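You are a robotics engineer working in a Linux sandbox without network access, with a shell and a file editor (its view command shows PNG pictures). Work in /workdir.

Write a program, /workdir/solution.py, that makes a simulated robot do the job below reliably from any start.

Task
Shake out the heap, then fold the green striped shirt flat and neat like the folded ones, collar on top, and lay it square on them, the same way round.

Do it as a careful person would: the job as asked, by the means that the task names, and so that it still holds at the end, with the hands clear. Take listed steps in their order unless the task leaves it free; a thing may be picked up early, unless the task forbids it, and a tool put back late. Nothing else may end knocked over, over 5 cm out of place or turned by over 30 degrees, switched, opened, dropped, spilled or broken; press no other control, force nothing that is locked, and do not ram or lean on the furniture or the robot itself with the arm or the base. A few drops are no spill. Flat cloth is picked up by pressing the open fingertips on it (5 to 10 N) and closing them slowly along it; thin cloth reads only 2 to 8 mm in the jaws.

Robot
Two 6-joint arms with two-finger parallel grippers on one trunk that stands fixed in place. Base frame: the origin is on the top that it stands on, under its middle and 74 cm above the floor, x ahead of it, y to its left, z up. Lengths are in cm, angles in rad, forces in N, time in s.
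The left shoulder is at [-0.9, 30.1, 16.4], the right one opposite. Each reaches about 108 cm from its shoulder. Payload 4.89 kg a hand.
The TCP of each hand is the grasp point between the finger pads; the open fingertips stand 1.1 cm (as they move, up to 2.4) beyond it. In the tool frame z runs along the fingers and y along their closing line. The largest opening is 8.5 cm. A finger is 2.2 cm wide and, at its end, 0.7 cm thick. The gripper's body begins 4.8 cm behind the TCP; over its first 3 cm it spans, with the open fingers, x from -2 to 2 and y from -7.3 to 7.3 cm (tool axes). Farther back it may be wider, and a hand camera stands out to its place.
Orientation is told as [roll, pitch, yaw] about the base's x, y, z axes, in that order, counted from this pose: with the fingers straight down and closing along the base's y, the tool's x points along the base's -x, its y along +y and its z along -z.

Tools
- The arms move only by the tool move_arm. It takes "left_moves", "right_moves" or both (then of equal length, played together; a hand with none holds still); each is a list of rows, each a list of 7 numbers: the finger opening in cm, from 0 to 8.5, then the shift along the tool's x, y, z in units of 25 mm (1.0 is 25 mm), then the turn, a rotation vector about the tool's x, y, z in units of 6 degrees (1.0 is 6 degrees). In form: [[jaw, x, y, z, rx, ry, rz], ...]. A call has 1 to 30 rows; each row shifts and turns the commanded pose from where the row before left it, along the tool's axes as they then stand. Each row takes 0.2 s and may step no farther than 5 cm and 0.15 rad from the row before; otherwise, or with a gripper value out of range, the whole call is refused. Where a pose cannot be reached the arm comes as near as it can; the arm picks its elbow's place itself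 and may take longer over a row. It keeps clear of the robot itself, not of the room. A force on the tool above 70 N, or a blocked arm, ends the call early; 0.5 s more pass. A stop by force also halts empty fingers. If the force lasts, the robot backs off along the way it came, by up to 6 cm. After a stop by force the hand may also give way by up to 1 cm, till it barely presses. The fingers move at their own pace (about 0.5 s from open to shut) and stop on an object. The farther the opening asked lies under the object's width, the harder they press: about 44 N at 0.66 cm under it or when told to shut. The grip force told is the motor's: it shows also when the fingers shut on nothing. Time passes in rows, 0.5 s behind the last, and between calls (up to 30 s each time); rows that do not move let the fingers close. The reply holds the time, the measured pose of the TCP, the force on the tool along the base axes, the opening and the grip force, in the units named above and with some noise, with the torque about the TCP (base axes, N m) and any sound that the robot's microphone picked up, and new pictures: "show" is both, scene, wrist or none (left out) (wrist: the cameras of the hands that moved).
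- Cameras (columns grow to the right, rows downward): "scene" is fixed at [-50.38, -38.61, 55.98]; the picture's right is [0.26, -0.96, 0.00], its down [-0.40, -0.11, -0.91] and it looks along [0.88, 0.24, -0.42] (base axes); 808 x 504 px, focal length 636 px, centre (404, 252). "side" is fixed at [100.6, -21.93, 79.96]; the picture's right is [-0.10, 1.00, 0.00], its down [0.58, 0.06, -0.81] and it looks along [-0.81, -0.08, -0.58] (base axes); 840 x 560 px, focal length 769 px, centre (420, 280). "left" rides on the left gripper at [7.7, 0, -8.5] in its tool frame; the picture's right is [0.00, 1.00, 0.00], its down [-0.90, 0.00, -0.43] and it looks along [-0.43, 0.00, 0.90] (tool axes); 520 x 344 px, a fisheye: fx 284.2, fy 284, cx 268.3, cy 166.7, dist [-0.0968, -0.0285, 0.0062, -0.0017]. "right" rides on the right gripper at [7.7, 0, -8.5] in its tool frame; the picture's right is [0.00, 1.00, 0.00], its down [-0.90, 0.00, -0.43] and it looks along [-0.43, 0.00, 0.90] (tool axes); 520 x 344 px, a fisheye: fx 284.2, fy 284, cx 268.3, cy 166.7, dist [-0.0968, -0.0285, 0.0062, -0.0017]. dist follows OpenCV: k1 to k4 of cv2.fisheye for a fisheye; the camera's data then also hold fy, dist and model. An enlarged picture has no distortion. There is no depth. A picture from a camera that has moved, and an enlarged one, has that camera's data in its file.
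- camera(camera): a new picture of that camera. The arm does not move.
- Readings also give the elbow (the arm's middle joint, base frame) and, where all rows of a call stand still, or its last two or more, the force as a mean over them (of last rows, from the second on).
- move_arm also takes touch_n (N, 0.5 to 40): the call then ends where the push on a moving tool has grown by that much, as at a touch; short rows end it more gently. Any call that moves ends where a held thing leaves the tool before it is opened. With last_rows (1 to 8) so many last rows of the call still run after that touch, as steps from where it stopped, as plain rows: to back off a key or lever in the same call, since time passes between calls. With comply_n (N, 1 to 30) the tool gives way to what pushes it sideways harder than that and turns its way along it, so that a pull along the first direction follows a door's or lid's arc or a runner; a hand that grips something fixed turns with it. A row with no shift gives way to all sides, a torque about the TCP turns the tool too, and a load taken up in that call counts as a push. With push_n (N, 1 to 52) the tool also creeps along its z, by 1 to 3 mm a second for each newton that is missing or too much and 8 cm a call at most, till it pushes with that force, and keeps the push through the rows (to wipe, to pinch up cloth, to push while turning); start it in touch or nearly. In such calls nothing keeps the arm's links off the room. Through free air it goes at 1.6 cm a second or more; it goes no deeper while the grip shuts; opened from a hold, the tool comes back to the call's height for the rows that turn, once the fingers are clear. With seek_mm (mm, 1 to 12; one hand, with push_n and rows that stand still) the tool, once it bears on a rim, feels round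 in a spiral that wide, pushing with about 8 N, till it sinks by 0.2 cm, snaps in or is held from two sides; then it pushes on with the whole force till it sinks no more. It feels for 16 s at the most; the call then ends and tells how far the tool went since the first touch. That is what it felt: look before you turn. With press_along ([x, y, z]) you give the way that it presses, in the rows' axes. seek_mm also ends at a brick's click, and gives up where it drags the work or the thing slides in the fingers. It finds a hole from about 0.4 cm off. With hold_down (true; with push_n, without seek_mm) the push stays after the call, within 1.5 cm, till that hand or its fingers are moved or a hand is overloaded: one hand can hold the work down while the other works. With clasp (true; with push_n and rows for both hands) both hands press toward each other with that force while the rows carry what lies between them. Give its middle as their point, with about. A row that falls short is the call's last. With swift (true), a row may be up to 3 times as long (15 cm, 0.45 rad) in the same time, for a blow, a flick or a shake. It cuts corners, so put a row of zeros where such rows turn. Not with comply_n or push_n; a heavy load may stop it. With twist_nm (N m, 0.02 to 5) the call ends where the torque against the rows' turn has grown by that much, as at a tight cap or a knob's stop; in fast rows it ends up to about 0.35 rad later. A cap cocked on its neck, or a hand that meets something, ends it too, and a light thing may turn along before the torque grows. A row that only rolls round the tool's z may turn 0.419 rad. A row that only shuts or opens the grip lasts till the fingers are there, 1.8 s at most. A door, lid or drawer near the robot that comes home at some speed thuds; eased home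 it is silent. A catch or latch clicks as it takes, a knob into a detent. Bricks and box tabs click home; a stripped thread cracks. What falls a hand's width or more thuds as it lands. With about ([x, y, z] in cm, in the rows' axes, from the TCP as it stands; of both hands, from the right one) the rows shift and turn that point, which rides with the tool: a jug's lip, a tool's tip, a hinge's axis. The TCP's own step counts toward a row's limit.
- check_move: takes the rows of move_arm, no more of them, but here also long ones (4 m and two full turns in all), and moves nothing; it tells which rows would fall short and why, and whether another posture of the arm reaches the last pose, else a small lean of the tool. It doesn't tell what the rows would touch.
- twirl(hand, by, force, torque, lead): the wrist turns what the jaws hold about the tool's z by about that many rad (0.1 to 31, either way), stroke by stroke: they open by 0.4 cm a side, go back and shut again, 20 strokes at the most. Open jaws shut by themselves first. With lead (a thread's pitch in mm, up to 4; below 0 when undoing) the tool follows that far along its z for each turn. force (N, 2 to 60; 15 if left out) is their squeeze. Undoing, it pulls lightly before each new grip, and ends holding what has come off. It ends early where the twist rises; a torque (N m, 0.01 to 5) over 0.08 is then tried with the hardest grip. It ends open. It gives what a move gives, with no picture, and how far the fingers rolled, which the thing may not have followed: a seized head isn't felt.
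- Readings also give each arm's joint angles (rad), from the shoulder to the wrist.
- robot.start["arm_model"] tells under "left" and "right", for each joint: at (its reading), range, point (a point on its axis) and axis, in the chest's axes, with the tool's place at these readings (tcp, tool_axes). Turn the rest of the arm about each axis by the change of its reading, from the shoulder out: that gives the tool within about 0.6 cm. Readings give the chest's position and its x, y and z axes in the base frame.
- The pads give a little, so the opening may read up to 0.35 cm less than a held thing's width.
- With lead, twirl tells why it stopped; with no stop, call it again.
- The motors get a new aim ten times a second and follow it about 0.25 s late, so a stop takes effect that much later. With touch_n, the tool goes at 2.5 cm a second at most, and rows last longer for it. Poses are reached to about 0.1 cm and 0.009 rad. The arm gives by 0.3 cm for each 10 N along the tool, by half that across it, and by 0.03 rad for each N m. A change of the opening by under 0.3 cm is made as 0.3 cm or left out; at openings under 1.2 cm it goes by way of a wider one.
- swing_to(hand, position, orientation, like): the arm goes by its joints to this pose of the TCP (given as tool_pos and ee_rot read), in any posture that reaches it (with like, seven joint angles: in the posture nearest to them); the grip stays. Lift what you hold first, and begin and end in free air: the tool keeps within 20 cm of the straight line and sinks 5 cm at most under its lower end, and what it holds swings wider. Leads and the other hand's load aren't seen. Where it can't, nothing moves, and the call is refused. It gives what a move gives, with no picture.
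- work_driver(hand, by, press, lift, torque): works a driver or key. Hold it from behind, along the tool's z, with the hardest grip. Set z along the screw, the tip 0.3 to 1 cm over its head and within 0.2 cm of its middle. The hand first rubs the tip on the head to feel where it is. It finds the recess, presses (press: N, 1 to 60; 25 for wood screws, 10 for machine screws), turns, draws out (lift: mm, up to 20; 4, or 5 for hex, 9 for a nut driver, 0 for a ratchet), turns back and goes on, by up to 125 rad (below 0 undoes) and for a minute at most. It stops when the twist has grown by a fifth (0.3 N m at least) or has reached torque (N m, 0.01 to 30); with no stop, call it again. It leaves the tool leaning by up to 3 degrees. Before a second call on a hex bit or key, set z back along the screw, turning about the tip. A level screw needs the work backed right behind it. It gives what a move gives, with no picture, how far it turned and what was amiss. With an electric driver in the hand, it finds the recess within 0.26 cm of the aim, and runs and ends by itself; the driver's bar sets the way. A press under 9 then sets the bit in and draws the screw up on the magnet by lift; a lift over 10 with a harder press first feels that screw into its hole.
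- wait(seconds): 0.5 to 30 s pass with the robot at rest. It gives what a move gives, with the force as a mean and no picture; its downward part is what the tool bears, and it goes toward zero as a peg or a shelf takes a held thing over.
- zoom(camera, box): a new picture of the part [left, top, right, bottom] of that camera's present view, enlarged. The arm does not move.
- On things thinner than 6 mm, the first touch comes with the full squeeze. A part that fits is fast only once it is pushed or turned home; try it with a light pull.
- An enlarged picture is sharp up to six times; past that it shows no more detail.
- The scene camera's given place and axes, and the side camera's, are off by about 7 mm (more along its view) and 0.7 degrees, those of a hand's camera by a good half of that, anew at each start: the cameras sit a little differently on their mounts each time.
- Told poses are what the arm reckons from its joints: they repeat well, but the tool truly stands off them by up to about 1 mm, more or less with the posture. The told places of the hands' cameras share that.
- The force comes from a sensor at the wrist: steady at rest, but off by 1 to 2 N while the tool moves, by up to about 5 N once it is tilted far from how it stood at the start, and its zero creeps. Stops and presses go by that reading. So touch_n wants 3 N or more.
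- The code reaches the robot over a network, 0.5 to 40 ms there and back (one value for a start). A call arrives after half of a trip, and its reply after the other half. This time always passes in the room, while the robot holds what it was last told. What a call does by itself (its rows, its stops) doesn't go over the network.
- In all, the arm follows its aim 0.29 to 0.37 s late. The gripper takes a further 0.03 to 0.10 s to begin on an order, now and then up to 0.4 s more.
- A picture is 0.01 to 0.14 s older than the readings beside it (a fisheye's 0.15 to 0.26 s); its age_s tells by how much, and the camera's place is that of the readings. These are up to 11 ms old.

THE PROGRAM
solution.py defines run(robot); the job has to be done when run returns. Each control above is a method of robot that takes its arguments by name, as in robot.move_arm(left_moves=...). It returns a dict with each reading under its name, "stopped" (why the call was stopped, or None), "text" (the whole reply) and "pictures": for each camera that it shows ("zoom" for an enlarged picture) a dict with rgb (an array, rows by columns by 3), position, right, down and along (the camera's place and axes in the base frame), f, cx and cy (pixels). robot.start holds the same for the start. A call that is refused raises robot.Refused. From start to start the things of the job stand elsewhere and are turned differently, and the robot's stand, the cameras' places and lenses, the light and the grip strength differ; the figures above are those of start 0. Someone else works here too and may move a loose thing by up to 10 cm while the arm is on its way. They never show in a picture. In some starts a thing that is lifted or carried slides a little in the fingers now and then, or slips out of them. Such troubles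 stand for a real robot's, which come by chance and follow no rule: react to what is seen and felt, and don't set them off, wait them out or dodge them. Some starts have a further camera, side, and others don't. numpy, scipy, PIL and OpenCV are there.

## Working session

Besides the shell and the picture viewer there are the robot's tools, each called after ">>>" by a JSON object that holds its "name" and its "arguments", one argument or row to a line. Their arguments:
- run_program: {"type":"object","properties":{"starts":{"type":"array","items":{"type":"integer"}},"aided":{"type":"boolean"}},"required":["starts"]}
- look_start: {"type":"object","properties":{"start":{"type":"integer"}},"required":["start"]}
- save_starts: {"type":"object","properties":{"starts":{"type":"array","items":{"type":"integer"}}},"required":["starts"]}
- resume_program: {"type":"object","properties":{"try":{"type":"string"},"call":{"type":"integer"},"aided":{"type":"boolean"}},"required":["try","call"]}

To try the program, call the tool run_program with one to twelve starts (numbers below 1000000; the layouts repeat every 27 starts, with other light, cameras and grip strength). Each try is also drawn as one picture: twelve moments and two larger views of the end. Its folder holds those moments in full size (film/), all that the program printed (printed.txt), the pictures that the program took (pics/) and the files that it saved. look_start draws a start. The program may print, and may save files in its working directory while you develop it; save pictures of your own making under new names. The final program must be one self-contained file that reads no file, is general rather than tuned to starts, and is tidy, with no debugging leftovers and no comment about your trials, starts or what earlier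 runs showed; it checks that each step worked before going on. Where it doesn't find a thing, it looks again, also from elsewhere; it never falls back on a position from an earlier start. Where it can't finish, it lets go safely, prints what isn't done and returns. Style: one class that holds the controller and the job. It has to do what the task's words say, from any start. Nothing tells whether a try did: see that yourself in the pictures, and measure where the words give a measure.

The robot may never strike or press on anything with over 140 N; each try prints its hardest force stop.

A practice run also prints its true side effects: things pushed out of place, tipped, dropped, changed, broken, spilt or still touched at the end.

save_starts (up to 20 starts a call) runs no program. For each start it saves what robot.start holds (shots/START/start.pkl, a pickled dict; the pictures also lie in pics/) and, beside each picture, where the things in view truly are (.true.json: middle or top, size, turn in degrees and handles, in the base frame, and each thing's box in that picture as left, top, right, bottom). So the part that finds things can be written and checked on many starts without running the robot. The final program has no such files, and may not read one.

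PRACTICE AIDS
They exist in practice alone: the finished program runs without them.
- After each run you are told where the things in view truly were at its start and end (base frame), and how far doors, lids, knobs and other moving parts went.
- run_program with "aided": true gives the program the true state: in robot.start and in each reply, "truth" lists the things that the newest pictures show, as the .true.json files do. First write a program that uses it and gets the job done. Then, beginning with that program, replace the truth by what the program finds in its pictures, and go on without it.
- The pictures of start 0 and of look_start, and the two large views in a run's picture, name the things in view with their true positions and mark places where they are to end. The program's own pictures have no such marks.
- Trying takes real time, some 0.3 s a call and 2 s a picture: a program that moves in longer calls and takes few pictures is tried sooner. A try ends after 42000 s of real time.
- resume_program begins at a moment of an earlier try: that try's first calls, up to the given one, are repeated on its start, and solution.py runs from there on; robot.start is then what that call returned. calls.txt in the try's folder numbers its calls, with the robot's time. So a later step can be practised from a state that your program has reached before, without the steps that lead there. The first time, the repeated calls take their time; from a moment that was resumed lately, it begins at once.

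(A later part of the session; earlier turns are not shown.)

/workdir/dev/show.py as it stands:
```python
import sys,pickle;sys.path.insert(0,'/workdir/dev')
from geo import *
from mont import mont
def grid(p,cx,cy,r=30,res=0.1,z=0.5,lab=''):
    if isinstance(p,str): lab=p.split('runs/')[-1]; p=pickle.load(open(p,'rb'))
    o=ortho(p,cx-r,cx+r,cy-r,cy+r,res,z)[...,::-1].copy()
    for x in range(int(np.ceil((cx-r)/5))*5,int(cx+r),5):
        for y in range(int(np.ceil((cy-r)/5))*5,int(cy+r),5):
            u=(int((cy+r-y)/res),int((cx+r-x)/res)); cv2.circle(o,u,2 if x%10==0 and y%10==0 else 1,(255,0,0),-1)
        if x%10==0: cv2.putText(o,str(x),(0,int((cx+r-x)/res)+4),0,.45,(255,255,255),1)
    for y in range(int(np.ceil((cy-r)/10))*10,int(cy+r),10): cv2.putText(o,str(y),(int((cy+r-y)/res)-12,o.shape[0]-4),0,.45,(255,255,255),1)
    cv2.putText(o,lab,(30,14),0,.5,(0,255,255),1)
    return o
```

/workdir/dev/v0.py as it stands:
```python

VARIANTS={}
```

```bash
cd /workdir; cat dev/sim.py dev/mockall.sh; cat dev/stages.py dev/ends.py; ls runs; ls runs/024*; nproc
```

```text
import sys,os,pickle,json,time,traceback; sys.path.insert(0,'/workdir/dev')
from kin import audit
exec(''.join(open(f'/workdir/src/{n}.py').read() for n in ('a_geometry','b_vision','c_tracks','d_job'))+(open(os.environ['TAIL']).read() if 'TAIL' in os.environ else ''))
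LAY=json.load(open('/workdir/dev/layouts.json'))
vv,uu=np.mgrid[:344,:520]; x,y=(uu-268.3)/284.2,(vv-166.7)/284.; rd=np.hypot(x,y)+1e-9; th=rd.copy(); K=[-0.0968,-0.0285,0.0062,-0.0017]
for _ in range(30): th=np.clip(th+rd-th*np.polyval([*K[::-1],1],th**2),0,1.3)
RAY=np.stack([np.sin(th)*x/rd,np.sin(th)*y/rd,np.cos(th)],-1)
GREEN,WHITE=(50,140,80),(225,225,220)
def body(u,v):
    v=np.abs(v); top=np.where(v<5,41+.35*v,42.8-.38*(v-5))
    return (u>0)&(u<top)&((v<16.1)|(u>26)&(v<25-.55*np.abs(u-31)))
class Sim:
    class Refused(Exception): pass
    def __init__(s,n):
        s.start=pickle.load(open(f'/workdir/shots/{n%27}/start.pkl','rb')); s.st=dict(s.start); s.n=0; L=LAY[str(n%27)]; s.rng=np.random.default_rng(n)
        s.table=((np.array(L['table'][0]),np.array(L['table'][1])),np.array(L['table'][2])); s.pile=tuple(map(np.array,L['seen_pile']))
        C=np.array(L['heap']['own_corners'])[:,:2]; s.kind='heap'; s.fr=(C[2:].mean(0),unit(C[2]-C[3])); s.face=1 if (n//27)%2 else -1; s.tucked=set(); s.grip={}; s.log=[]; s.trail=[]; s.worst=(9,)
        s.seed=n; s.shapes=[]; s.wall=np.array(L['wall'])
    def reply(s,**k): return {**s.st,'stopped':None,'text':'',**k}
    def tip(s,h):
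        R=Rotation.from_euler('xyz',s.st[h+'_ee_rot']).as_matrix()@TOOL_DOWN; return np.array(s.st[h+'_tool_pos'])+2.4*R[:,2],R
    def move_arm(s,left_moves=None,right_moves=None,swift=False,push_n=0,**kw):
        s.n+=1; T={}; n=len(left_moves or right_moves); assert 0<n<=30; rel=False
        for h,rows in zip(HANDS,(left_moves,right_moves)):
            p=np.array(s.st[h+'_tool_pos'],float);R=s.tip(h)[1];P=[];Q=[]
            for r in rows or [[0,0,0,0,0,0,0]]*n:
                r=np.array(r,float);k=3 if swift else 1
                assert np.linalg.norm(r[1:4])*2.5<=5*k and np.linalg.norm(r[4:])*np.radians(6)<=.15*k and 0<=r[0]<=8.5,r
                p=p+R@r[1:4]*2.5;R=R@Rotation.from_rotvec(r[4:]*np.radians(6)).as_matrix();P.append(p);Q.append(R)
            T[h]=(np.array(P),np.array(Q))
            if rows:
                if h in s.grip and r[0]>0: rel=True; s.grip[h]=(s.grip[h],s.tip(h)[0][:2])
                s.st[h+'_tool_pos']=p.tolist(); s.st[h+'_ee_rot']=Rotation.from_matrix(R@TOOL_DOWN).as_euler('xyz').tolist(); s.st[h+'_joint angles']=np.insert(inverse(h,p,R)[0],2,0).tolist()
                s.st[h+'_width']=float(r[0]) or .7; s.st[h+'_contact_force']=[0,0,push_n]
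                if r[0]==0 and h not in s.grip: s.grip[h]=local(s.fr,s.tip(h)[0])*(1,s.face); s.trail=[]
        s.trail+=list(np.mean([(T[h][0]+2.4*T[h][1][:,:,2]) for h in s.grip],0)) if s.grip and not rel else []
        if rel: s.release()
        g=audit(*T['left'],*T['right']); k=min(g,key=lambda k:g[k].min()); s.worst=min(s.worst,(round(float(g[k].min()),1),s.n,str(k)))
        s.st['time_s']+=.2*n+.5
        return s.reply()
    def release(s):
        G,E=map(np.array,zip(*s.grip.values())); s.grip={}
        if len(G)==1: s.log.append(f'drag {(E[0]-place(s.fr,G[0]*(1,s.face))).round()}'); s.fr=(s.fr[0]+E[0]-place(s.fr,G[0]*(1,s.face)),s.fr[1]); return
        d=unit(s.trail[-1][:2]-s.trail[-5][:2]); b=unit(E[0]-E[1]); a=left_of(b)*np.sign(left_of(b)@d)
        if s.kind=='heap': s.face=s.face*np.sign(left_of(a)@b)*np.sign(G[0,0]-G[1,0]); s.fr=(E.mean(0)-24*a,a); s.kind='half'
        elif G[:,0].max()<5: s.face=np.sign(G[0,1]-G[1,1])*np.sign(left_of(-a)@b); s.fr=(E.mean(0)+a*G[0,0],-a); s.kind='flat'; s.tucked=set()
        elif s.kind=='flat': s.face=np.sign(G[0,1]-G[1,1])*np.sign(left_of(-a)@b); s.fr=(E.mean(0)+a*(G[0,0]+1.2),-a); s.kind='halved'
        else:
            ax=b*np.sign(G[0,0]-G[1,0]); sd=np.sign(G[0,1]); s.face=sd*np.sign(left_of(ax)@a); s.fr=(E.mean(0)-G[:,0].mean()*ax-6.5*a,ax); s.kind='pack'; s.tucked={1,-1}
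            s.log.append(f'pack {local(s.pile,place(s.fr,(31.6,0))).round(1)} face {s.face:.0f} side {sd:.0f}'); return
        s.log.append(f"{s.kind}{'+' if s.face>0 else '-'} {place(s.fr,({'flat':21,'halved':31.6}.get(s.kind,13),0)).round().astype(int)} {np.degrees(bearing(s.fr[1])):.0f}"); s.shapes.append((s.kind,s.fr))
    def draw(s,hit):
        xy=hit(0); img=np.where((outside(*s.table,xy)<0)[...,None],(170,105,60),(190,150,108)).astype(np.uint8)
        img[((xy-s.table[0][0])@s.wall>s.table[1].min())]=(215,215,210)
        def put(m,u,v,face=1): img[m]=GREEN; img[m&(front_print(u,v)>0)&(face>0)]=WHITE
        img[outside(s.pile,BOARD,hit(1))<0]=(190,150,90)
        u,v=np.moveaxis(local(s.pile,hit(5)),-1,0); u=u+32.4; put(body(u,v)&(u>21.2)&(np.abs(v)<9),u,v)
        u,v=np.moveaxis(local(s.fr,hit(7.5 if s.kind=='pack' else .5)),-1,0)
        if s.kind=='heap': put((np.hypot(u/10.3,v/7.5)<1)&(np.abs(u)+.9*np.abs(v)<10.3),u*.7+v+20,v*.7-u)
        else:
            m=body(u,v)
            for t in s.tucked: m&=t*v<9.3
            put(m&{'half':u<28,'halved':u>20.4,'pack':u>20.2,'flat':True}[s.kind],u,v,s.face)
        return img
    def camera(s,camera):
        if camera not in HANDS: return s.reply()
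        p,R=s.tip(camera); p=p-2.4*R[:,2]; e=p+R@CAMERA; A=np.array([R@a for a in ([0,1,0],unit(vec(-.9,0,-.43)),unit(vec(-.43,0,.9)))]); s.err=np.random.default_rng(s.seed+len(camera)).normal(0,.008,2); d=RAY@Rotation.from_rotvec(s.err@A[:2]).apply(A); dz=np.minimum(d[...,2:],-.02)
        img=s.draw(lambda z:e[:2]+d[...,:2]*(z-e[2])/dz); s.st['time_s']+=.05
        return s.reply(pictures={camera:dict(rgb=img,position=e,right=A[0],down=A[1],along=A[2],f=284.2,fy=284.,cx=268.3,cy=166.7,dist=K,model='fisheye')})
    def wait(s,seconds): return s.reply()
    def zoom(s,camera,box): return s.reply(pictures={'zoom':s.start['pictures']['scene']})
def one(n):
    m=Sim(n); t0=time.time(); d=f'/tmp/mock_start{n}'; os.makedirs(d,exist_ok=True); os.chdir(d); os.system('rm -f log.txt')
    try: run(m)
    except Exception: m.log.append(traceback.format_exc()[-int(os.environ.get('TB',70)):])
    xy=grid(-30,90,-75,75,.75)[::-1,::-1]; im=m.draw(lambda z:xy)[...,::-1].copy(); P=lambda q:np.stack([(75-q[...,1])/.75,(90-q[...,0])/.75],-1).astype(np.int32)
    for c in ((6,42),(6,-42),(0,0)): cv2.circle(im,tuple(map(int,P(vec(*c)))),10,(60,60,60),-1)
    for k,fr in m.shapes: cv2.polylines(im,[P(place(fr,[(0,-16),(0,16),(26,16),(27,24),(27,-24),(26,-16)] if k=='half' else [(20.4*(k=='halved'),-16),(20.4*(k=='halved'),16),(26,16),(31,25),(43,5),(43,-5),(31,-25),(26,-16)]))],True,{'half':(255,0,0),'flat':(0,0,255),'halved':(0,255,255)}[k],1)
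    cv2.putText(im,str(n),(3,14),0,.5,(0,0,0),1)
    return f"{n} t={m.st['time_s']:.0f} cpu={time.time()-t0:.0f} {m.worst if m.worst[0]<-.3 else ''} "+' | '.join(m.log),im
if __name__=='__main__':
    import multiprocessing as mp; cv2.setNumThreads(1); ims=[]
    for t,im in mp.Pool(2,maxtasksperchild=1).imap(one,[int(n) for n in sys.argv[1:]]): print(t,flush=True); ims.append(im)
    ims+=[0*ims[0]]*(-len(ims)%9); cv2.imwrite('/workdir/dev/m1.jpg',np.vstack([np.hstack(ims[i:i+9]) for i in range(0,len(ims),9)]))
cd /workdir; cat dev/v0.py dev/log_tail.py > /tmp/tail0.py; TAIL=/tmp/tail0.py TB=${TB:-200} OMP_NUM_THREADS=1 python dev/sim.py "$@" | grep -v "^The shirt lies" | tail -${TL:-60}; bash dev/costs.sh "$@"; grep -H -E "RELEASE|inspect False" $(for n in "$@"; do echo /tmp/mock_start$n/log.txt; done) | cut -c1-400 | head
import sys,glob,os; sys.path.insert(0,'/workdir/dev')
from show import *
# usage: run starts(comma) out [res] [max]
run=sys.argv[1]; rows=[]; res=float(sys.argv[4]) if len(sys.argv)>4 else .2; mx=int(sys.argv[5]) if len(sys.argv)>5 else 7
for n in sys.argv[2].split(','):
    ims=[]
    for f in sorted(glob.glob(f'/workdir/runs/{run}_start{n}/[0-9][0-9]_*.pkl')):
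        if 'pile' in f or 'survey' in f: continue
        p=pickle.load(open(f,'rb')); c=p['spot']; end='drape' in f; k=.62 if end else 1
        im=grid(p,c[0],c[1],30*k,res*k,7 if end else .5,lab=n+' '+os.path.basename(f)[:-4])
        if end:
            pc,a=p['pile']; b=np.array([-a[1],a[0]]); P=np.array([pc+a*u*11.2+b*v*9.1 for u,v in((1,1),(1,-1),(-1,-1),(-1,1))])
            cv2.polylines(im,[np.stack([(c[1]+30*k-P[:,1])/res/k,(c[0]+30*k-P[:,0])/res/k],1).astype(np.int32)],True,(0,0,255),1)
        ims.append(im)
    k=int(60/res)-1; rows.append(np.hstack([i[:k,:k] for i in ims[:mx]]))
w=max(r.shape[1] for r in rows)
cv2.imwrite(sys.argv[3],np.vstack([np.pad(r,((0,0),(0,w-r.shape[1]),(0,0))) for r in rows]),[1,88])
import sys,glob,json,pickle,os; sys.path.insert(0,'/workdir/dev')
from geo import *
# run starts out [n]: side-camera crops of the last n moments, and the last wrist view
rows=[]; N=int(sys.argv[4]) if len(sys.argv)>4 else 1; S=380 if N<3 else 330
def crop(f,P,r):
    p=json.load(open(f[:-3]+'json')); p=p.get('camera',p); im=cv2.imread(f); u,v=project(p,P); k=p['f']*r/np.linalg.norm(np.array(p['position'])-P); h=S/2
    M=np.array([[h/k,0,h-u*h/k],[0,h/k,h-v*h/k]]); return cv2.warpAffine(im,M,(S,S),flags=cv2.INTER_CUBIC)
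for n in sys.argv[2].split(','):
    d=f'/workdir/runs/{sys.argv[1]}_start{n}' if '_' not in n else '/workdir/runs/'+n.replace('_','_start'); z=sorted(glob.glob(d+'/[0-9][0-9]_drape.pkl'))
    if not z: continue
    p=pickle.load(open(z[-1],'rb')); c,a=p['pile']; fs=sorted(glob.glob(d+f"/pics/*_{os.environ.get('CAM','side')}.png"))[1:] or sorted(glob.glob(d+'/pics/*_scene.png'))[1:]
    b=np.array([-a[1],a[0]]); g=np.linspace(17,-17,S); XY=c+g[:,None,None]*a+g[None,:,None]*b
    uv=project(p,np.concatenate([XY,np.full((S,S,1),7.3)],-1)).astype(np.float32); top=cv2.remap(p['rgb'],uv[...,0],uv[...,1],cv2.INTER_CUBIC)[...,::-1].copy()
    for m,col in((0,(0,0,255)),(2.5,(255,0,0))): cv2.rectangle(top,(int((17-9.1-m)*S/34),int((17-11.2-m)*S/34)),(int((17+9.1+m)*S/34),int((17+11.2+m)*S/34)),col,1)
    cv2.putText(top,n,(4,16),0,.6,(0,255,255),1)
    ims=[crop(f,np.r_[c,5+4*min(i,4)],17+2*i) for i,f in enumerate(fs[::-1][:N])][::-1]+[top]
    rows.append((np.vstack if N<3 else np.hstack)(ims))
cv2.imwrite(sys.argv[3],(np.hstack if N<3 else np.vstack)(rows),[1,88])
003_start12
004_start2
005_start0
005_start1
005_start10
005_start11
005_start12
005_start3
005_start4
005_start5
005_start6
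005_start7
005_start8
005_start9
006_start13
006_start14
006_start15
006_start16
006_start17
006_start18
006_start19
006_start2
006_start20
006_start21
006_start22
006_start23
007_start24
007_start25
007_start26
008_start123
008_start15
008_start150
008_start42
008_start69
008_start96
009_start1
009_start12
009_start14
009_start15
009_start16
009_start25
010_start123
010_start15
010_start150
010_start42
010_start69
010_start96
011_start123
011_start15
011_start150
011_start42
011_start69
011_start96
012_start1
012_start12
012_start16
012_start18
012_start19
012_start2
013_start1
013_start10
013_start16
013_start4
013_start8
013_start9
014_start1
015_start4
016_start1
016_start10
016_start14
016_start15
016_start16
016_start25
017_start10
017_start14
017_start15
017_start16
017_start25
017_start4
018_start10
018_start12
018_start14
018_start16
018_start19
018_start2
019_start0
019_start18
019_start19
019_start2
019_start5
019_start7
020_start0
020_start7
021_start7
022_start38
022_start40
022_start47
022_start51
022_start54
022_start61
023_start28
023_start38
023_start40
023_start44
023_start61
023_start74
024_start28
024_start38
024_start40
024_start44
024_start61
024_start74
runs/024_start28:
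01_survey.pkl
02_shake.pkl
03_spread.pkl
04_halve.pkl
05_pile.pkl
06_drape.pkl
07_drape.pkl
08_shake.pkl
09_shake.pkl
10_spread.pkl
11_shake.pkl
calls.txt
film
film.png
log.txt
pics
printed.txt
solution.py
truth06.json
truth07.json

runs/024_start38:
01_survey.pkl
02_shake.pkl
03_spread.pkl
04_halve.pkl
05_pile.pkl
06_drape.pkl
calls.txt
film
film.png
log.txt
pics
printed.txt
solution.py
truth06.json

runs/024_start40:
01_survey.pkl
02_drag.pkl
03_shake.pkl
04_spread.pkl
05_shake.pkl
06_spread.pkl
07_shake.pkl
08_spread.pkl
calls.txt
film
film.png
log.txt
pics
printed.txt
solution.py

runs/024_start44:
01_survey.pkl
02_drag.pkl
03_shake.pkl
04_spread.pkl
05_shake.pkl
06_shake.pkl
07_spread.pkl
08_spread.pkl
09_halve.pkl
10_pile.pkl
calls.txt
film
film.png
log.txt
pics
printed.txt
solution.py

runs/024_start61:
01_survey.pkl
02_drag.pkl
03_shake.pkl
04_shake.pkl
05_shake.pkl
06_shake.pkl
07_spread.pkl
calls.txt
film
film.png
log.txt
pics
printed.txt
solution.py

runs/024_start74:
01_pile.pkl
02_survey.pkl
03_shake.pkl
04_spread.pkl
05_halve.pkl
06_pile.pkl
07_drape.pkl
calls.txt
film
film.png
log.txt
pics
printed.txt
solution.py
truth07.json
2
```

```bash
cd /workdir; python dev/stages.py 024 40,44,61 /tmp/a.jpg .27 9; for n in 40 44; do echo == $n; cut -d'|' -f1 runs/024_start$n/log.txt | grep -E "cost|seen|SHORT|shut|RELEASE|inspect|tilt" | cut -c1-260; done
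```

```text
== 40
[tilt left [-7.7  2.5]] t=11 r=44 
[drag cost 0.2 right sw0 [0 0]/[0 0]] t=11 r=44 
[shut True] t=22 r=358 l:[25.2 19.1 47.8] w=8.51 g=0 F=[ 1  0 -1] r:[19.5 20.6  3.8] w=1.48 g=38 F=[-1  0  9] 
[seen halved 0.18/0.35 area 316  u [21.6 40.1]] t=31 r=761 
[shake cost 4.4 left sw45 [-11  11]/[-11  11] right sw0 [0 0]/[ 15 -14]] t=31 r=766 
[shut True] t=47 r=917 l:[28.1 38.1  3. ] w=0.45 g=41 F=[ 2 -1  5] r:[41.6 22.2  2.6] w=0.45 g=13 F=[0 2 7] 
[seen halved 0.30/0.57 area 793  u [20.8 48.2]] t=68 r=1472 
[spread cost 1.5 right sw0 [0 0]/[15  0] left sw0 [0 0]/[  0 -15]] t=68 r=1476 
[shut True] t=82 r=1652 l:[53.4 21.2  2.7] w=0.39 g=11 F=[0 1 2] r:[41.1  0.4  2.6] w=0.36 g=8 F=[-1 -1  5] 
[seen flat 0.81/0.76 area 1266 [[-16.1, 14.0], [-20.4, 15.2], [-22.2, 15.9]] u [ 1.1 40.5]] t=102 r=2091 
[shake cost 2.1 right sw0 [-15   0]/[ 15 -14] left sw0 [0 0]/[0 0]] t=102 r=2095 
[shut True] t=118 r=2258 l:[56.3 16.3  2.6] w=0.36 g=41 F=[ 0 -1  4] r:[20.8 23.3  3.1] w=0.67 g=9 F=[-2 -1  5] 
[seen flat 0.66/0.60 area 983 [[-9.2, 15.9], [-15.5, 15.3], [-19.4, 14.0]] u [ 0.7 35.9]] t=139 r=2669 
[spread cost 1.9 left sw0 [0 0]/[ 0 15] right sw0 [0 0]/[-15   0]] t=139 r=2673 
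[shut True] t=154 r=2871 l:[35.6 23.4  3. ] w=0.39 g=41 F=[1 1 3] r:[16.5  8.9  2.7] w=0.45 g=14 F=[-2  0  6] 
[seen flat 0.79/0.63 area 1199 [[-16.2, 15.0], [-16.5, 15.2], [-24.8, 12.1]] u [ 0.  37.4]] t=173 r=3413 
[shake cost 6.3 right sw0 [-15   0]/[-15   0] left sw-45 [-21 -21]/[0 0]] t=173 r=3419 
[shut True] t=192 r=3654 l:[25.6 35.5  2.8] w=0.28 g=40 F=[ 2 -1  3] r:[17.6 -1.   3.2] w=0.81 g=6 F=[2 1 4] 
[seen halved 0.63/0.64 area 982 [[15.4, 21.6], [-15.0, 16.0], [-14.6, 16.5]] u [ 3.1 37.4]] t=210 r=4179 
[spread cost 0.8 right sw0 [0 0]/[-15   0] left sw0 [0 0]/[-15   0]] t=210 r=4182 
[RELEASE timeError: an arm has met something (stopped in row 4 (right hand): the force on the tool passed its limit at 148 N (the readings are from after the stop); the commanded pose is now the measured one) ] t=218 r=4222 l:[54.1 11.1  6.4] w=2.97 g=0 F=[0 0
[seen halved 0.63/0.64 area 987 [[15.2, 21.8], [-15.0, 16.1], [-14.6, 16.6]] u [ 3.1 37.4]] t=223 r=4252 
[spread cost 0.8 right sw0 [0 0]/[-15   0] left sw0 [0 0]/[-15   0]] t=223 r=4255 
[RELEASE timeError: an arm has met something (stopped in row 4 (right hand): the force on the tool passed its limit at 150 N (the readings are from after the stop); the commanded pose is now the measured one) ] t=231 r=4291 l:[54.1 11.1  6.5] w=3.05 g=0 F=[0 0
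== 44
[tilt left [7.4 8.6]] t=15 r=47 
[drag cost 0.2 right sw0 [0 0]/[0 0]] t=15 r=48 
[shut True] t=28 r=431 l:[22.2  6.8 47.5] w=8.53 g=0 F=[-2  0 -1] r:[ 9.  18.1  3.4] w=0.86 g=37 F=[-1  1  8] 
[seen halved 0.20/0.33 area 303  u [22.2 40.4]] t=39 r=836 
[shake cost 4.3 left sw45 [-11  11]/[0 0] right sw0 [0 0]/[15  0]] t=39 r=840 
[shut True] t=53 r=979 l:[29.  41.4  3. ] w=0.5 g=37 F=[ 1 -1  5] r:[38.6 23.3  2.6] w=0.4 g=10 F=[0 2 4] 
[seen halved 0.28/0.56 area 751  u [22.1 49.1]] t=71 r=1524 
[spread cost 1.4 right sw0 [0 0]/[15  0] left sw0 [0 0]/[  0 -15]] t=71 r=1531 
[shut True] t=88 r=1742 l:[52.5 18.7  2.6] w=0.32 g=37 F=[-1  2  6] r:[41.2 -2.4  2.6] w=0.36 g=14 F=[-2  0  5] 
[seen halved 0.75/0.76 area 1202 [[-13.7, 15.5], [-14.7, 19.3], [-21.6, 20.7]] u [ 4.1 41.4]] t=107 r=2147 
[shake cost 2.6 right sw0 [-15   0]/[0 0] left sw0 [0 0]/[15 14]] t=107 r=2151 
[shut True] t=126 r=2298 l:[59.   7.8  2.6] w=0.43 g=12 F=[ 1 -1  4] r:[25.  28.5  2.8] w=0.4 g=10 F=[-3  1  7] 
[seen halved 0.51/0.62 area 898 [None, [-14.5, 16.0], [-15.8, 15.6]] u [18.6 52.3]] t=146 r=2729 
[shake cost 1.8 left sw0 [0 0]/[0 0] right sw0 [0 0]/[15  0]] t=146 r=2732 
[RELEASE timeError: an arm has met something (stopped in row 4 (right hand): the force on the tool passed its limit at 145 N (the readings are from after the stop); the commanded pose is now the measured one) ] t=153 r=2773 l:[33.1 23.6  6.8] w=3.56 g=0 F=[0 0
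[seen halved 0.51/0.62 area 900 [None, [-14.5, 16.0], [-15.9, 15.6]] u [18.9 52.4]] t=158 r=2835 
[spread cost 1.1 right sw0 [0 0]/[-15   0] left sw0 [0 0]/[-15   0]] t=158 r=2842 
[shut False] t=176 r=2997 l:[ 41.9 -16.8   3. ] w=0.0 g=29 F=[0 0 0] r:[20.6 -5.6  3.1] w=0.14 g=37 F=[-1  0  0] 
[seen halved 0.47/0.55 area 881  u [12.  46.7]] t=187 r=3083 
[spread cost 1.1 right sw0 [0 0]/[-15   0] left sw0 [0 0]/[-15   0]] t=187 r=3090 
[shut True] t=206 r=3240 l:[ 43.3 -13.5   2.6] w=0.22 g=36 F=[ 2 -2  8] r:[21.2 -5.9  2.7] w=0.47 g=4 F=[-3  2  9] 
[seen flat 0.90/0.78 area 1309 [[-15.1, 14.7], [-15.8, 16.2], [-17.2, 20.4]] u [ 0.5 41.9]] t=227 r=3638 
[halve cost 0.7 left sw0 [0 0]/[  0 -15] right sw0 [0 0]/[  0 -15]] t=227 r=3641 
[shut True] t=244 r=3824 l:[30.9 12.9  2.6] w=0.43 g=8 F=[2 0 7] r:[54.9  8.8  2.6] w=0.43 g=10 F=[-2  1  5] 
[seen halved 0.47/0.93 area 742 [None, [-16.0, 16.2], [-20.0, 20.3]] u [21.2 43.1]] t=258 r=4163 
[SHORT None ] t=263 r=4179 l:[  5.4 -13.8  53.1] w=8.53 g=0 F=[0 0 1] r:[ 43.1 -11.2  48.3] w=8.53 g=0 F=[0 0 0] 
[drape cost 1.7 left sw0 [15  0]/[15 14] right sw0 [0 0]/[ 0 30]] t=265 r=4189 
[shut True] t=280 r=4377 l:[41.4 23.8  2.9] w=0.83 g=6 F=[ 2 -3 13] r:[52.4 13.   2.8] w=0.65 g=21 F=[-3  3 14] 
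```

View /tmp/a.jpg

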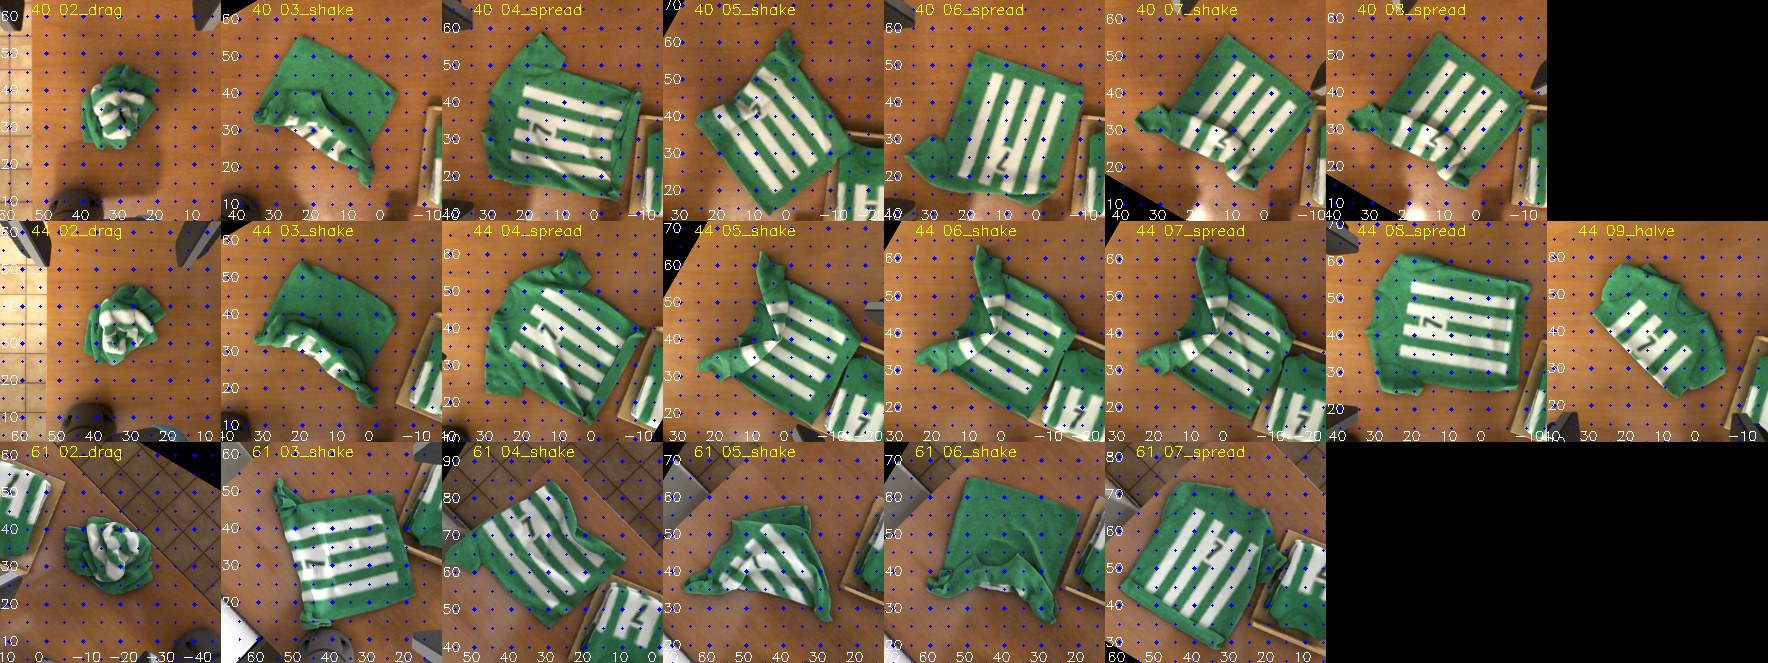

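```bash
cd /workdir; cut -d'|' -f1 runs/024_start61/log.txt | cut -c1-330; cat runs/024_start61/printed.txt | tail -20
```

```text
[tilt left [ -9.7 -16.2]] t=18 r=54 
[look survey] t=18 r=54 
[drag cost 0.2 left sw0 [0 0]/[0 0]] t=18 r=55 
[push] t=25 r=176 l:[ 15.8 -14.6   3.7] w=6.59 g=2 F=[0 0 6] r:[42.  -7.1 43.2] w=8.53 g=0 F=[0 0 0] 
[shut True] t=28 r=347 l:[ 15.8 -14.6   4. ] w=0.92 g=46 F=[-1  2  9] r:[42.  -7.1 43.2] w=8.53 g=0 F=[0 0 0] 
[hang] t=28 r=441 l:[ 15.8 -14.4   4.6] w=0.92 g=46 F=[0 0 1] r:[42.  -7.1 43.2] w=8.53 g=0 F=[0 0 0] 
[laid] t=31 r=676 l:[ 33.8 -17.6   4.1] w=0.92 g=45 F=[-2  0  7] r:[42.  -7.1 43.2] w=8.53 g=0 F=[0 0 0] 
[free] t=33 r=752 
[SHORT None ] t=34 r=770 l:[ 33.7 -17.4  11.9] w=8.53 g=0 F=[0 0 0] r:[42.5 -7.1 43.4] w=8.53 g=0 F=[0 0 0] 
[SHORT None ] t=35 r=773 l:[ 33.6 -17.5  12.2] w=8.53 g=0 F=[0 0 0] r:[42.9 -7.  43.4] w=8.53 g=0 F=[0 0 0] 
[SHORT None ] t=36 r=776 l:[ 33.6 -17.5  12.4] w=8.53 g=0 F=[ 0  0 -1] r:[43.3 -6.8 43.6] w=8.53 g=0 F=[0 0 0] 
[RELEASE e, dict.fromkeys(HANDS, 8.5))     ~~~~~~~~~~~^^^^^^^^^^^^^^^^^^^^^^^^^^^^^^^^^^^^   File "solution.py", line 607, in travel     raise RuntimeError("an arm is held up") RuntimeError: an arm is held up ] t=36 r=776 l:[ 33.6 -17.5  12.4] w=8.53 g=0 F=[ 0  0 -1] r:[43.3 -6.8 43.6] w=8.53 g=0 F=[0 0 0] 
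[SHORT None ] t=38 r=783 l:[ 33.6 -17.5  12.7] w=3.99 g=0 F=[ 0  0 -1] r:[43.3 -6.8 43.6] w=8.53 g=0 F=[0 0 0] 
[SHORT None ] t=40 r=789 l:[ 33.6 -17.5  12.7] w=8.53 g=0 F=[ 0  0 -1] r:[43.7 -6.5 43.6] w=8.53 g=0 F=[0 0 0] 
[SHORT None ] t=41 r=793 l:[ 33.6 -17.5  12.9] w=8.53 g=0 F=[0 0 0] r:[44.  -6.3 43.6] w=8.53 g=0 F=[0 0 0] 
[SHORT None ] t=42 r=796 l:[ 33.6 -17.6  13.2] w=8.53 g=0 F=[0 0 0] r:[44.3 -6.2 43.8] w=8.53 g=0 F=[0 0 0] 
[RELEASE e, dict.fromkeys(HANDS, 8.5))     ~~~~~~~~~~~^^^^^^^^^^^^^^^^^^^^^^^^^^^^^^^^^^^^   File "solution.py", line 607, in travel     raise RuntimeError("an arm is held up") RuntimeError: an arm is held up ] t=42 r=796 l:[ 33.6 -17.6  13.2] w=8.53 g=0 F=[0 0 0] r:[44.3 -6.2 43.8] w=8.53 g=0 F=[0 0 0] 
[SHORT None ] t=43 r=801 l:[ 33.6 -17.6  14.2] w=8.53 g=0 F=[0 0 0] r:[44.7 -6.3 44.2] w=8.53 g=0 F=[ 0  0 -1] 
[SHORT None ] t=44 r=804 l:[ 33.4 -17.6  15.2] w=8.53 g=0 F=[0 0 0] r:[44.7 -6.6 44.8] w=8.53 g=0 F=[1 0 0] 
[look drag] t=50 r=830 
[seen halved 0.23/0.39 area 358  u [19.7 40.6]] t=50 r=831 
[shake cost 13.6 right sw-45 [21 21]/[-17  42] left sw45 [ 11 -11]/[32  9]] t=50 r=847 
[push] t=75 r=959 l:[ 28.  -26.2   2.9] w=3.49 g=0 F=[0 0 6] r:[39.8 -6.7  2.7] w=3.57 g=1 F=[2 0 5] 
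[shut True] t=77 r=1014 l:[ 27.9 -26.    3. ] w=0.48 g=29 F=[ 1 -2  7] r:[39.6 -6.8  2.8] w=0.32 g=12 F=[1 1 3] 
[stretch] t=84 r=1310 l:[22.7 13.4 47.3] w=0.44 g=29 F=[0 0 0] r:[59.7 22.5 47. ] w=0.27 g=11 F=[0 0 2] 
[hang] t=86 r=1361 l:[22.6 13.4 47.3] w=0.44 g=29 F=[0 0 0] r:[59.7 22.5 47. ] w=0.27 g=12 F=[1 1 1] 
[SHORT None ] t=90 r=1466 l:[18.4 43.2  8.8] w=0.36 g=46 F=[-1 -1  4] r:[49.  51.1  8.3] w=0.27 g=11 F=[1 0 3] 
[SHORT None ] t=91 r=1496 l:[18.4 43.2  8.8] w=0.36 g=46 F=[-1 -1  4] r:[48.2 52.3  6.9] w=0.27 g=12 F=[1 0 3] 
[laid] t=91 r=1496 l:[18.4 43.2  8.8] w=0.36 g=46 F=[-1 -1  4] r:[48.2 52.3  6.9] w=0.27 g=12 F=[1 0 3] 
[free] t=92 r=1548 
[look shake] t=97 r=1678 
[seen halved 0.64/0.65 area 972 [None, [-17.4, 24.0], [-15.8, 16.0]] u [19.5 50.8]] t=97 r=1679 
[shake cost 1.5 left sw0 [0 0]/[ 0 15] right sw0 [0 0]/[ 0 15]] t=97 r=1695 
[push] t=121 r=2188 l:[42.  51.5  2.8] w=3.49 g=0 F=[0 0 2] r:[47.5 25.8  2.6] w=3.57 g=1 F=[ 0 -2  8] 
[push] t=123 r=2237 l:[42.  51.6  2.7] w=3.49 g=0 F=[-1  0  5] r:[47.5 25.8  2.6] w=3.57 g=1 F=[ 0 -2  6] 
[shut True] t=124 r=2304 l:[42.  51.8  2.8] w=0.44 g=46 F=[ 1 -2  5] r:[47.5 25.6  2.8] w=0.4 g=9 F=[0 2 6] 
[stretch] t=131 r=2479 l:[59.2 55.8 47. ] w=0.4 g=46 F=[-3 -2 -1] r:[37.  33.5 46.8] w=0.36 g=9 F=[5 4 2] 
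[SHORT stopped in row 1 (right hand): the force on the tool changed by as much as was asked; the commanded pose now l ] t=131 r=2479 l:[59.2 55.8 47. ] w=0.4 g=46 F=[-3 -2 -1] r:[37.  33.5 46.8] w=0.36 g=9 F=[5 4 2] 
[hang] t=133 r=2553 l:[58.7 55.3 47.3] w=0.4 g=46 F=[ 0  0 -1] r:[37.5 34.  47. ] w=0.36 g=9 F=[2 1 1] 
[laid] t=137 r=2693 l:[82.2 28.4  4.8] w=0.4 g=46 F=[0 0 1] r:[65.8 11.9  4.9] w=0.36 g=9 F=[0 0 0] 
[free] t=139 r=2738 
[look shake] t=142 r=2752 
[seen halved 0.55/0.55 area 928  u [20.5 53. ]] t=142 r=2753 
[shake cost 1.8 left sw0 [0 0]/[-30  26] right sw0 [0 0]/[ 0 15]] t=142 r=2755 
[push] t=151 r=2846 l:[69.7 50.5  2.8] w=3.49 g=0 F=[ 0 -1  5] r:[63.7 11.2  2.7] w=3.57 g=1 F=[ 0 -1  6] 
[shut True] t=154 r=2943 l:[69.8 50.8  2.9] w=0.44 g=46 F=[ 0 -2  5] r:[63.7 11.   2.8] w=0.36 g=13 F=[0 2 8] 
[stretch] t=158 r=3068 l:[71.4 54.2 47.4] w=0.44 g=46 F=[ 0  0 -1] r:[60.4 15.4 47.1] w=0.36 g=13 F=[1 0 1] 
[hang] t=160 r=3115 l:[71.3 54.2 47.4] w=0.44 g=45 F=[ 0 -1 -2] r:[60.3 15.4 47.3] w=0.36 g=13 F=[1 0 0] 
[laid] t=164 r=3245 l:[37.  57.8  4.4] w=0.4 g=46 F=[1 1 2] r:[29.1 29.1  4.7] w=0.36 g=13 F=[1 0 0] 
[free] t=166 r=3280 
[look shake] t=169 r=3291 
[seen halved 0.43/0.62 area 662 [[-4.5, -2.5], [-17.2, 5.8], [-16.1, 18.3]] u [ 4.2 39.9]] t=169 r=3292 
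[shake cost 6.8 left sw0 [-30   0]/[-30  26] right sw0 [-30   0]/[-15  14]] t=169 r=3294 
[push] t=178 r=3356 l:[36.6 64.3  3.2] w=3.49 g=0 F=[0 0 2] r:[56.1 34.6  3. ] w=3.49 g=0 F=[0 0 2] 
[push] t=180 r=3383 l:[36.5 64.4  3. ] w=3.49 g=0 F=[0 0 2] r:[56.  34.7  2.9] w=3.49 g=0 F=[ 1 -1  5] 
[push] t=182 r=3407 l:[36.4 64.5  2.8] w=3.49 g=0 F=[0 0 3] r:[56.  34.7  2.9] w=3.49 g=1 F=[ 2 -1  5] 
[push] t=183 r=3429 l:[36.4 64.5  2.8] w=3.49 g=0 F=[-1  0  6] r:[56.  34.7  2.9] w=3.49 g=1 F=[1 0 6] 
[shut True] t=185 r=3464 l:[36.3 64.7  2.9] w=0.48 g=46 F=[0 0 3] r:[56.  34.6  3. ] w=0.53 g=9 F=[-1  2  9] 
[stretch] t=192 r=3721 l:[71.1 53.2 47.2] w=0.44 g=46 F=[ 0  0 -1] r:[60.5 15.7 47.2] w=0.48 g=7 F=[2 0 0] 
[hang] t=194 r=3812 l:[71.1 53.4 47.4] w=0.44 g=46 F=[ 1  0 -1] r:[60.4 15.8 47.2] w=0.48 g=7 F=[1 0 1] 
[laid] t=198 r=3966 l:[37.  57.4  4.3] w=0.44 g=45 F=[1 0 2] r:[28.9 28.8  4.8] w=0.48 g=6 F=[1 0 1] 
[free] t=200 r=4010 
[look shake] t=203 r=4026 
[seen halved 0.28/0.52 area 941  u [21.9 54.7]] t=203 r=4027 
[spread cost 1.5 right sw0 [0 0]/[-15   0] left sw0 [0 0]/[0 0]] t=203 r=4028 
[push] t=213 r=4106 l:[64.2 47.9  2.6] w=3.04 g=0 F=[-2  0  5] r:[56.1 22.6  2.7] w=3.0 g=0 F=[ 0 -2  8] 
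[shut True] t=215 r=4154 l:[63.8 46.8  2.7] w=0.36 g=20 F=[-1  1  5] r:[56.5 23.8  2.8] w=0.23 g=46 F=[ 2 -2  6] 
[hang] t=219 r=4286 l:[83.9 34.4 51.9] w=0.36 g=19 F=[ 0 -1 -1] r:[70.6 10.2 51.6] w=0.23 g=46 F=[2 2 1] 
[laid] t=224 r=4400 l:[45.2 56.5  3.6] w=0.36 g=20 F=[ 0 -2  1] r:[32.4 33.6  3.9] w=0.23 g=46 F=[2 2 0] 
[free] t=226 r=4428 
[look spread] t=230 r=4442 
[seen flat 0.83/0.79 area 1179 [[-15.9, 16.0], [-16.2, 16.8], [-13.1, 17.7]] u [ 1.2 39.7]] t=230 r=4443 
[shake cost 0.7 left sw0 [0 0]/[ 0 15] right sw0 [0 0]/[ 0 15]] t=230 r=4444 
[push] t=239 r=4505 l:[68.4 45.2  2.9] w=3.57 g=0 F=[0 0 4] r:[53.  19.9  3.4] w=3.57 g=1 F=[1 0 6] 
[shut True] t=241 r=4555 l:[68.3 45.   3.1] w=0.53 g=45 F=[0 1 4] r:[52.9 19.8  3.5] w=0.44 g=16 F=[2 4 6] 
[stretch] t=247 r=4682 l:[62.1 58.5 47.3] w=0.53 g=46 F=[-1 -1 -1] r:[35.  30.7 47.2] w=0.44 g=14 F=[3 2 1] 
[hang] t=249 r=4714 l:[62.1 58.6 47.5] w=0.53 g=46 F=[-1 -1 -1] r:[35.  30.6 47. ] w=0.44 g=14 F=[3 2 1] 
[laid] t=253 r=4790 l:[84.5 30.7  4.6] w=0.53 g=46 F=[-1  0  1] r:[63.   9.6  4.9] w=0.44 g=14 F=[0 0 1] 
[free] t=254 r=4816 
Not done:
the shirt is not neat on the pile
an arm is held up
an arm is held up
```

```bash
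cd /workdir; for d in runs/01[789]_* runs/02*_start*; do [ -f $d/log.txt ] && echo "$(basename $d): $(cut -d'|' -f1 $d/log.txt | grep -E "^\[(drag|shake|spread|halve|drape) cost|^\[seen|^\[inspect|shut False" | sed -E 's/^\[(drag|shake|spread|halve|drape) cost ([0-9.]+).*/\1/; s/^\[seen [a-z]+ ([0-9.-]+\/[0-9.-]+).* u \[ *([0-9.-]+) +([0-9.]+) *\].*/(\1 \2..\3)/; s/^\[inspect ([A-Za-z]+).*/=\1/; s/^\[shut False.*/MISS/' | tr '\n' ' ')"; done
```

```text
017_start10: shake [seen (1, -1) 0.68 area 940 [[-16.2, 15.7], [-17.7, 16.3], None] u [ 0.2 29. ]] t=44 r=671  spread [seen (1, -1) 0.92 area 1363 [[-13.8, 15.8], [-15.4, 16.4], [-21.3, 18.0]] u [ 0.1 42.8]] t=77 r=1591  [seen (-1,) 0.82 area 1082 [[-14.4, 8.9], [-15.5, 8.7], [-22.7, 10.0]] u [ 0.1 42.8]] t=101 r=2142  [seen () 0.92 area 741 [[-7.4, 10.3], [-7.0, 10.3], [-8.1, 10.3]] u [ 0.3 42.6]] t=126 r=2435  
017_start14: shake [seen (1, -1) 0.69 area 964 [[-16.3, 15.7], [-16.1, 16.4], None] u [ 0.6 30.2]] t=36 r=676  spread [seen (1, -1) 0.93 area 1395 [[-15.4, 15.7], [-16.0, 16.2], [-18.3, 19.0]] u [ 0.2 42.9]] t=72 r=1675  [seen (-1,) 0.90 area 1057 [[-16.1, 8.3], [-16.0, 7.9], [-19.0, 8.5]] u [-0.1 42.9]] t=96 r=2212  [seen () 0.95 area 708 [[-7.8, 9.2], [-7.2, 9.0], [-7.8, 8.8]] u [-0.1 43.2]] t=120 r=2571  
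017_start15: shake [seen (1, -1) 0.67 area 948 [[-16.1, 15.6], [-16.7, 16.0], None] u [ 0.6 29.7]] t=39 r=656  spread [seen (1, -1) 0.91 area 1326 [[-15.2, 14.7], [-15.9, 15.1], [-18.7, 17.4]] u [ 0.2 42.7]] t=77 r=1569  [seen (-1,) 0.89 area 1056 [[-16.1, 8.0], [-16.3, 8.2], [-19.6, 8.6]] u [-0.2 42.6]] t=100 r=2080  MISS [seen (-1,) 0.89 area 1052 [[-16.2, 8.0], [-16.2, 8.3], [-19.5, 8.7]] u [-0.2 42.6]] t=122 r=2172  MISS [seen (-1,) 0.88 area 1054 [[-16.3, 7.9], [-16.3, 8.2], [-19.6, 8.7]] u [-0.1 42.8]] t=142 r=2233  
017_start16: shake [seen (1, -1) 0.69 area 944 [[-16.1, 15.7], [-16.0, 16.1], None] u [ 0.4 29.7]] t=36 r=655  spread [seen (1, -1) 0.76 area 1258 [[-16.7, 13.0], [-17.1, 13.9], [-19.3, 15.0]] u [ 0.1 42.5]] t=71 r=1552  spread [seen (1, -1) 0.80 area 1291 [[-18.2, 13.4], [-18.0, 13.2], [-21.5, 14.5]] u [ 0.6 42.2]] t=102 r=2195  spread [seen (1, -1) 0.78 area 1264 [[-17.8, 12.7], [-17.8, 13.4], [-20.2, 14.2]] u [ 0.3 42.1]] t=136 r=2699  spread [seen (1, -1) 0.81 area 1291 [[-18.4, 13.0], [-17.9, 13.1], [-21.4, 14.3]] u [-0. 42.]] t=168 r=3116  spread 
017_start25: shake [seen (1, -1) 0.67 area 941 [[-16.1, 15.4], [-15.9, 16.2], None] u [ 0.8 31. ]] t=35 r=669  spread [seen (1, -1) 0.92 area 1352 [[-15.0, 15.6], [-15.6, 16.1], [-19.0, 19.1]] u [ 0.6 42.6]] t=75 r=1738  [seen (-1,) 0.82 area 1009 [[-15.0, 7.5], [-15.6, 7.5], [-20.1, 8.5]] u [-0.1 42.4]] t=98 r=2205  [seen () 0.88 area 651 [[-7.7, 8.8], [-6.3, 8.8], [-7.8, 8.4]] u [ 0.2 42.5]] t=124 r=2586  
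017_start4: shake [seen (1, -1) 0.69 area 965 [[-16.1, 15.4], [-15.9, 15.8], None] u [ 0.8 30.5]] t=34 r=551  spread [seen (1, -1) 0.89 area 1316 [[-15.1, 15.3], [-15.9, 15.3], [-18.1, 16.8]] u [ 0.2 42.3]] t=70 r=1261  [seen (-1,) 0.90 area 1038 [[-15.9, 7.8], [-15.9, 8.2], [-19.3, 8.7]] u [ 0.1 42.4]] t=95 r=1906  
018_start10: shake (0.60/0.65 4.1..37.1) spread (0.92/0.76 0.2..42.9) halve (0.48/0.94 20.3..43.6) drape 
018_start12: shake (0.55/0.59 5...37.1) spread (0.89/0.77 0.4..42.6) halve (0.48/0.93 19.8..43.3) drape 
018_start14: shake (0.67/0.65 0.7..30.1) spread (0.93/0.80 0.1..42.9) halve (0.50/0.95 20.2..43.3) drape 
018_start16: shake (0.70/0.69 0.6..30.7) spread (0.88/0.78 0.3..42.3) halve (0.52/0.92 19.3..43.5) shake (0.78/0.65 0.4..34.4) spread (0.91/0.78 0.3..42.7) halve 
018_start19: shake 
018_start2: shake MISS (0.21/0.39 19...41.6) shake MISS (0.22/0.41 19.2..41.9) shake MISS (0.22/0.41 19...41.9) shake MISS (0.22/0.41 19...41.6) shake (0.30/0.60 25.2..54.2) spread 
019_start0: drag (0.24/0.46 20.2..42.5) shake (0.29/0.54 19.4..33.6) shake 
019_start18: drag (0.19/0.35 21.9..39.7) shake (0.56/0.62 5.3..37.) spread (0.90/0.76 -0.1..42.8) halve (0.47/0.92 20.8..43.5) drape =True 
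019_start19: drag (0.22/0.41 19.7..40.8) shake (0.40/0.51 19.7..51.1) spread (0.89/0.77 0.7..42.4) halve (0.47/0.91 20.5..43.4) drape =True 
019_start2: drag (0.24/0.45 19.8..42.7) shake (0.25/0.47 20.1..56.1) spread (0.70/0.77 4.9..42.1) shake (0.54/0.62 2.2..37.4) spread (0.91/0.76 0.6..42.7) halve (0.51/0.94 19.7..43.4) drape MISS (0.43/0.78 19.6..43.8) shake 
019_start5: drag (0.23/0.45 20.1..41.2) shake (0.56/0.61 6.5..37.) spread (0.89/0.79 0.6..42.3) halve (0.47/0.93 21.4..43.3) drape =True 
019_start7: drag (0.25/0.45 19.9..41.8) shake (0.49/0.67 19.2..42.4) spread 
022_start38: shake (0.46/0.54 5.9..37.1) spread (0.88/0.73 0.3..41.8) halve (0.51/0.88 19.4..43.5) drape MISS (0.41/0.68 19.1..43.5) shake (0.53/0.59 7.3..40.3) spread (0.79/0.63 0.5..42.5) shake (0.55/0.61 3.6..37.1) spread (0.80/0.72 1...42.4) drag (0.34/0.43 5.9..41.3) shake 
022_start40: drag (0.22/0.43 21...40.3) shake (0.27/0.48 20.2..52.9) spread (0.72/0.77 4.6..41.7) shake (0.29/0.58 20.3..53.) spread (0.70/0.75 3.4..41.) shake (0.28/0.56 20.5..53.6) spread (0.65/0.76 5.1..41.2) shake (0.28/0.54 20.9..55.2) spread (0.63/0.75 5.7..41.3) shake 
022_start47: shake (0.52/0.60 8.1..37.3) spread (0.89/0.77 0.4..42.4) halve (0.47/0.93 20.8..43.4) drape =True 
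022_start51: drag (0.20/0.39 19.5..40.3) shake (0.58/0.62 6.3..36.8) spread (0.91/0.78 0.5..42.9) halve (0.44/0.90 21.8..43.3) drape MISS (0.41/0.83 21.5..43.3) drape =True 
022_start54: drag (0.24/0.42 16...44.7) shake (0.40/0.53 2.8..36.6) spread (0.91/0.79 0.4..42.3) halve (0.46/0.92 21.4..43.3) drape =True 
022_start61: drag (0.23/0.40 20.3..38.8) shake (0.32/0.51 21...51.1) shake (0.29/0.57 20.5..57.9) shake (0.25/0.47 21.5..48.1) shake (0.28/0.47 23.8..56.) spread (0.74/0.62 1.4..42.4) shake (0.29/0.55 22...53.2) spread (0.69/0.76 1.6..40.9) shake (0.29/0.54 19.7..51.7) spread 
024_start28: shake (0.54/0.62 8.3..37.4) spread (0.91/0.77 0...42.8) halve (0.46/0.91 20.8..43.2) drape =True =True shake (0.25/0.50 22.1..49.4) shake (0.31/0.48 23.9..56.3) spread (0.78/0.68 0.7..43.5) shake (0.61/0.62 1.6..37.) spread 
024_start38: shake (0.52/0.64 6.9..37.4) spread (0.92/0.79 0.2..42.7) halve (0.47/0.93 21...43.5) drape =True 
024_start40: drag (0.18/0.35 21.6..40.1) shake (0.30/0.57 20.8..48.2) spread (0.81/0.76 1.1..40.5) shake (0.66/0.60 0.7..35.9) spread (0.79/0.63 0...37.4) shake (0.63/0.64 3.1..37.4) spread (0.63/0.64 3.1..37.4) spread 
024_start44: drag (0.20/0.33 22.2..40.4) shake (0.28/0.56 22.1..49.1) spread (0.75/0.76 4.1..41.4) shake (0.51/0.62 18.6..52.3) shake (0.51/0.62 18.9..52.4) spread MISS (0.47/0.55 12...46.7) spread (0.90/0.78 0.5..41.9) halve (0.47/0.93 21.2..43.1) drape 
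024_start61: drag (0.23/0.39 19.7..40.6) shake (0.64/0.65 19.5..50.8) shake (0.55/0.55 20.5..53.) shake (0.43/0.62 4.2..39.9) shake (0.28/0.52 21.9..54.7) spread (0.83/0.79 1.2..39.7) shake 
024_start74: shake (0.63/0.64 6.4..37.3) spread (0.92/0.78 -0...42.7) halve (0.46/0.92 21.2..44.) drape =True 
```

```bash
cd /workdir; cat dev/lay.py; python dev/lay.py 0 7 2 13 17 5 12 19 18 20; grep -n -i -E "short|clear|reach" runs/024_start61/calls.txt | head; sed -n 15,24p runs/024_start61/calls.txt | cut -c1-250
```

```text
import sys; ns=[int(a) for a in sys.argv[1:]]; __name__='x'
exec(open('/workdir/dev/sim.py').read())
ims=[]
for n in ns:
    m=Sim(n); k=.4; xy=grid(-35,95,-75,85,k)[::-1,::-1]; im=m.draw(lambda z:xy)[...,::-1].copy(); P=lambda q:tuple(map(int,((85-q[1])/k,(95-q[0])/k)))
    for x in range(-30,95,10):
        for y in range(-70,85,10): cv2.circle(im,P((x,y)),1,(255,0,0),-1)
    for c in ((6,42),(6,-42),(0,0)):
        cv2.circle(im,P(c),int(8/k),(60,60,60),-1)
        if c[1]: cv2.circle(im,P(c),int(27/k),(0,0,255),1); cv2.circle(im,P(c),int(76/k),(0,0,255),1)
    cv2.putText(im,str(n),(3,14),0,.5,(0,0,0),1); ims.append(im)
ims+=[0*ims[0]]*(-len(ims)%4); cv2.imwrite('/tmp/a.jpg',np.vstack([np.hstack(ims[i:i+4]) for i in range(0,len(ims),4)]))
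15 28.4 s camera
16 30.9 s move_arm
17 32.8 s move_arm
18 32.8 s camera
19 34.5 s move_arm
20 35.4 s move_arm
21 36.3 s move_arm
22 37.6 s move_arm
23 38.5 s move_arm
24 40.1 s move_arm
```

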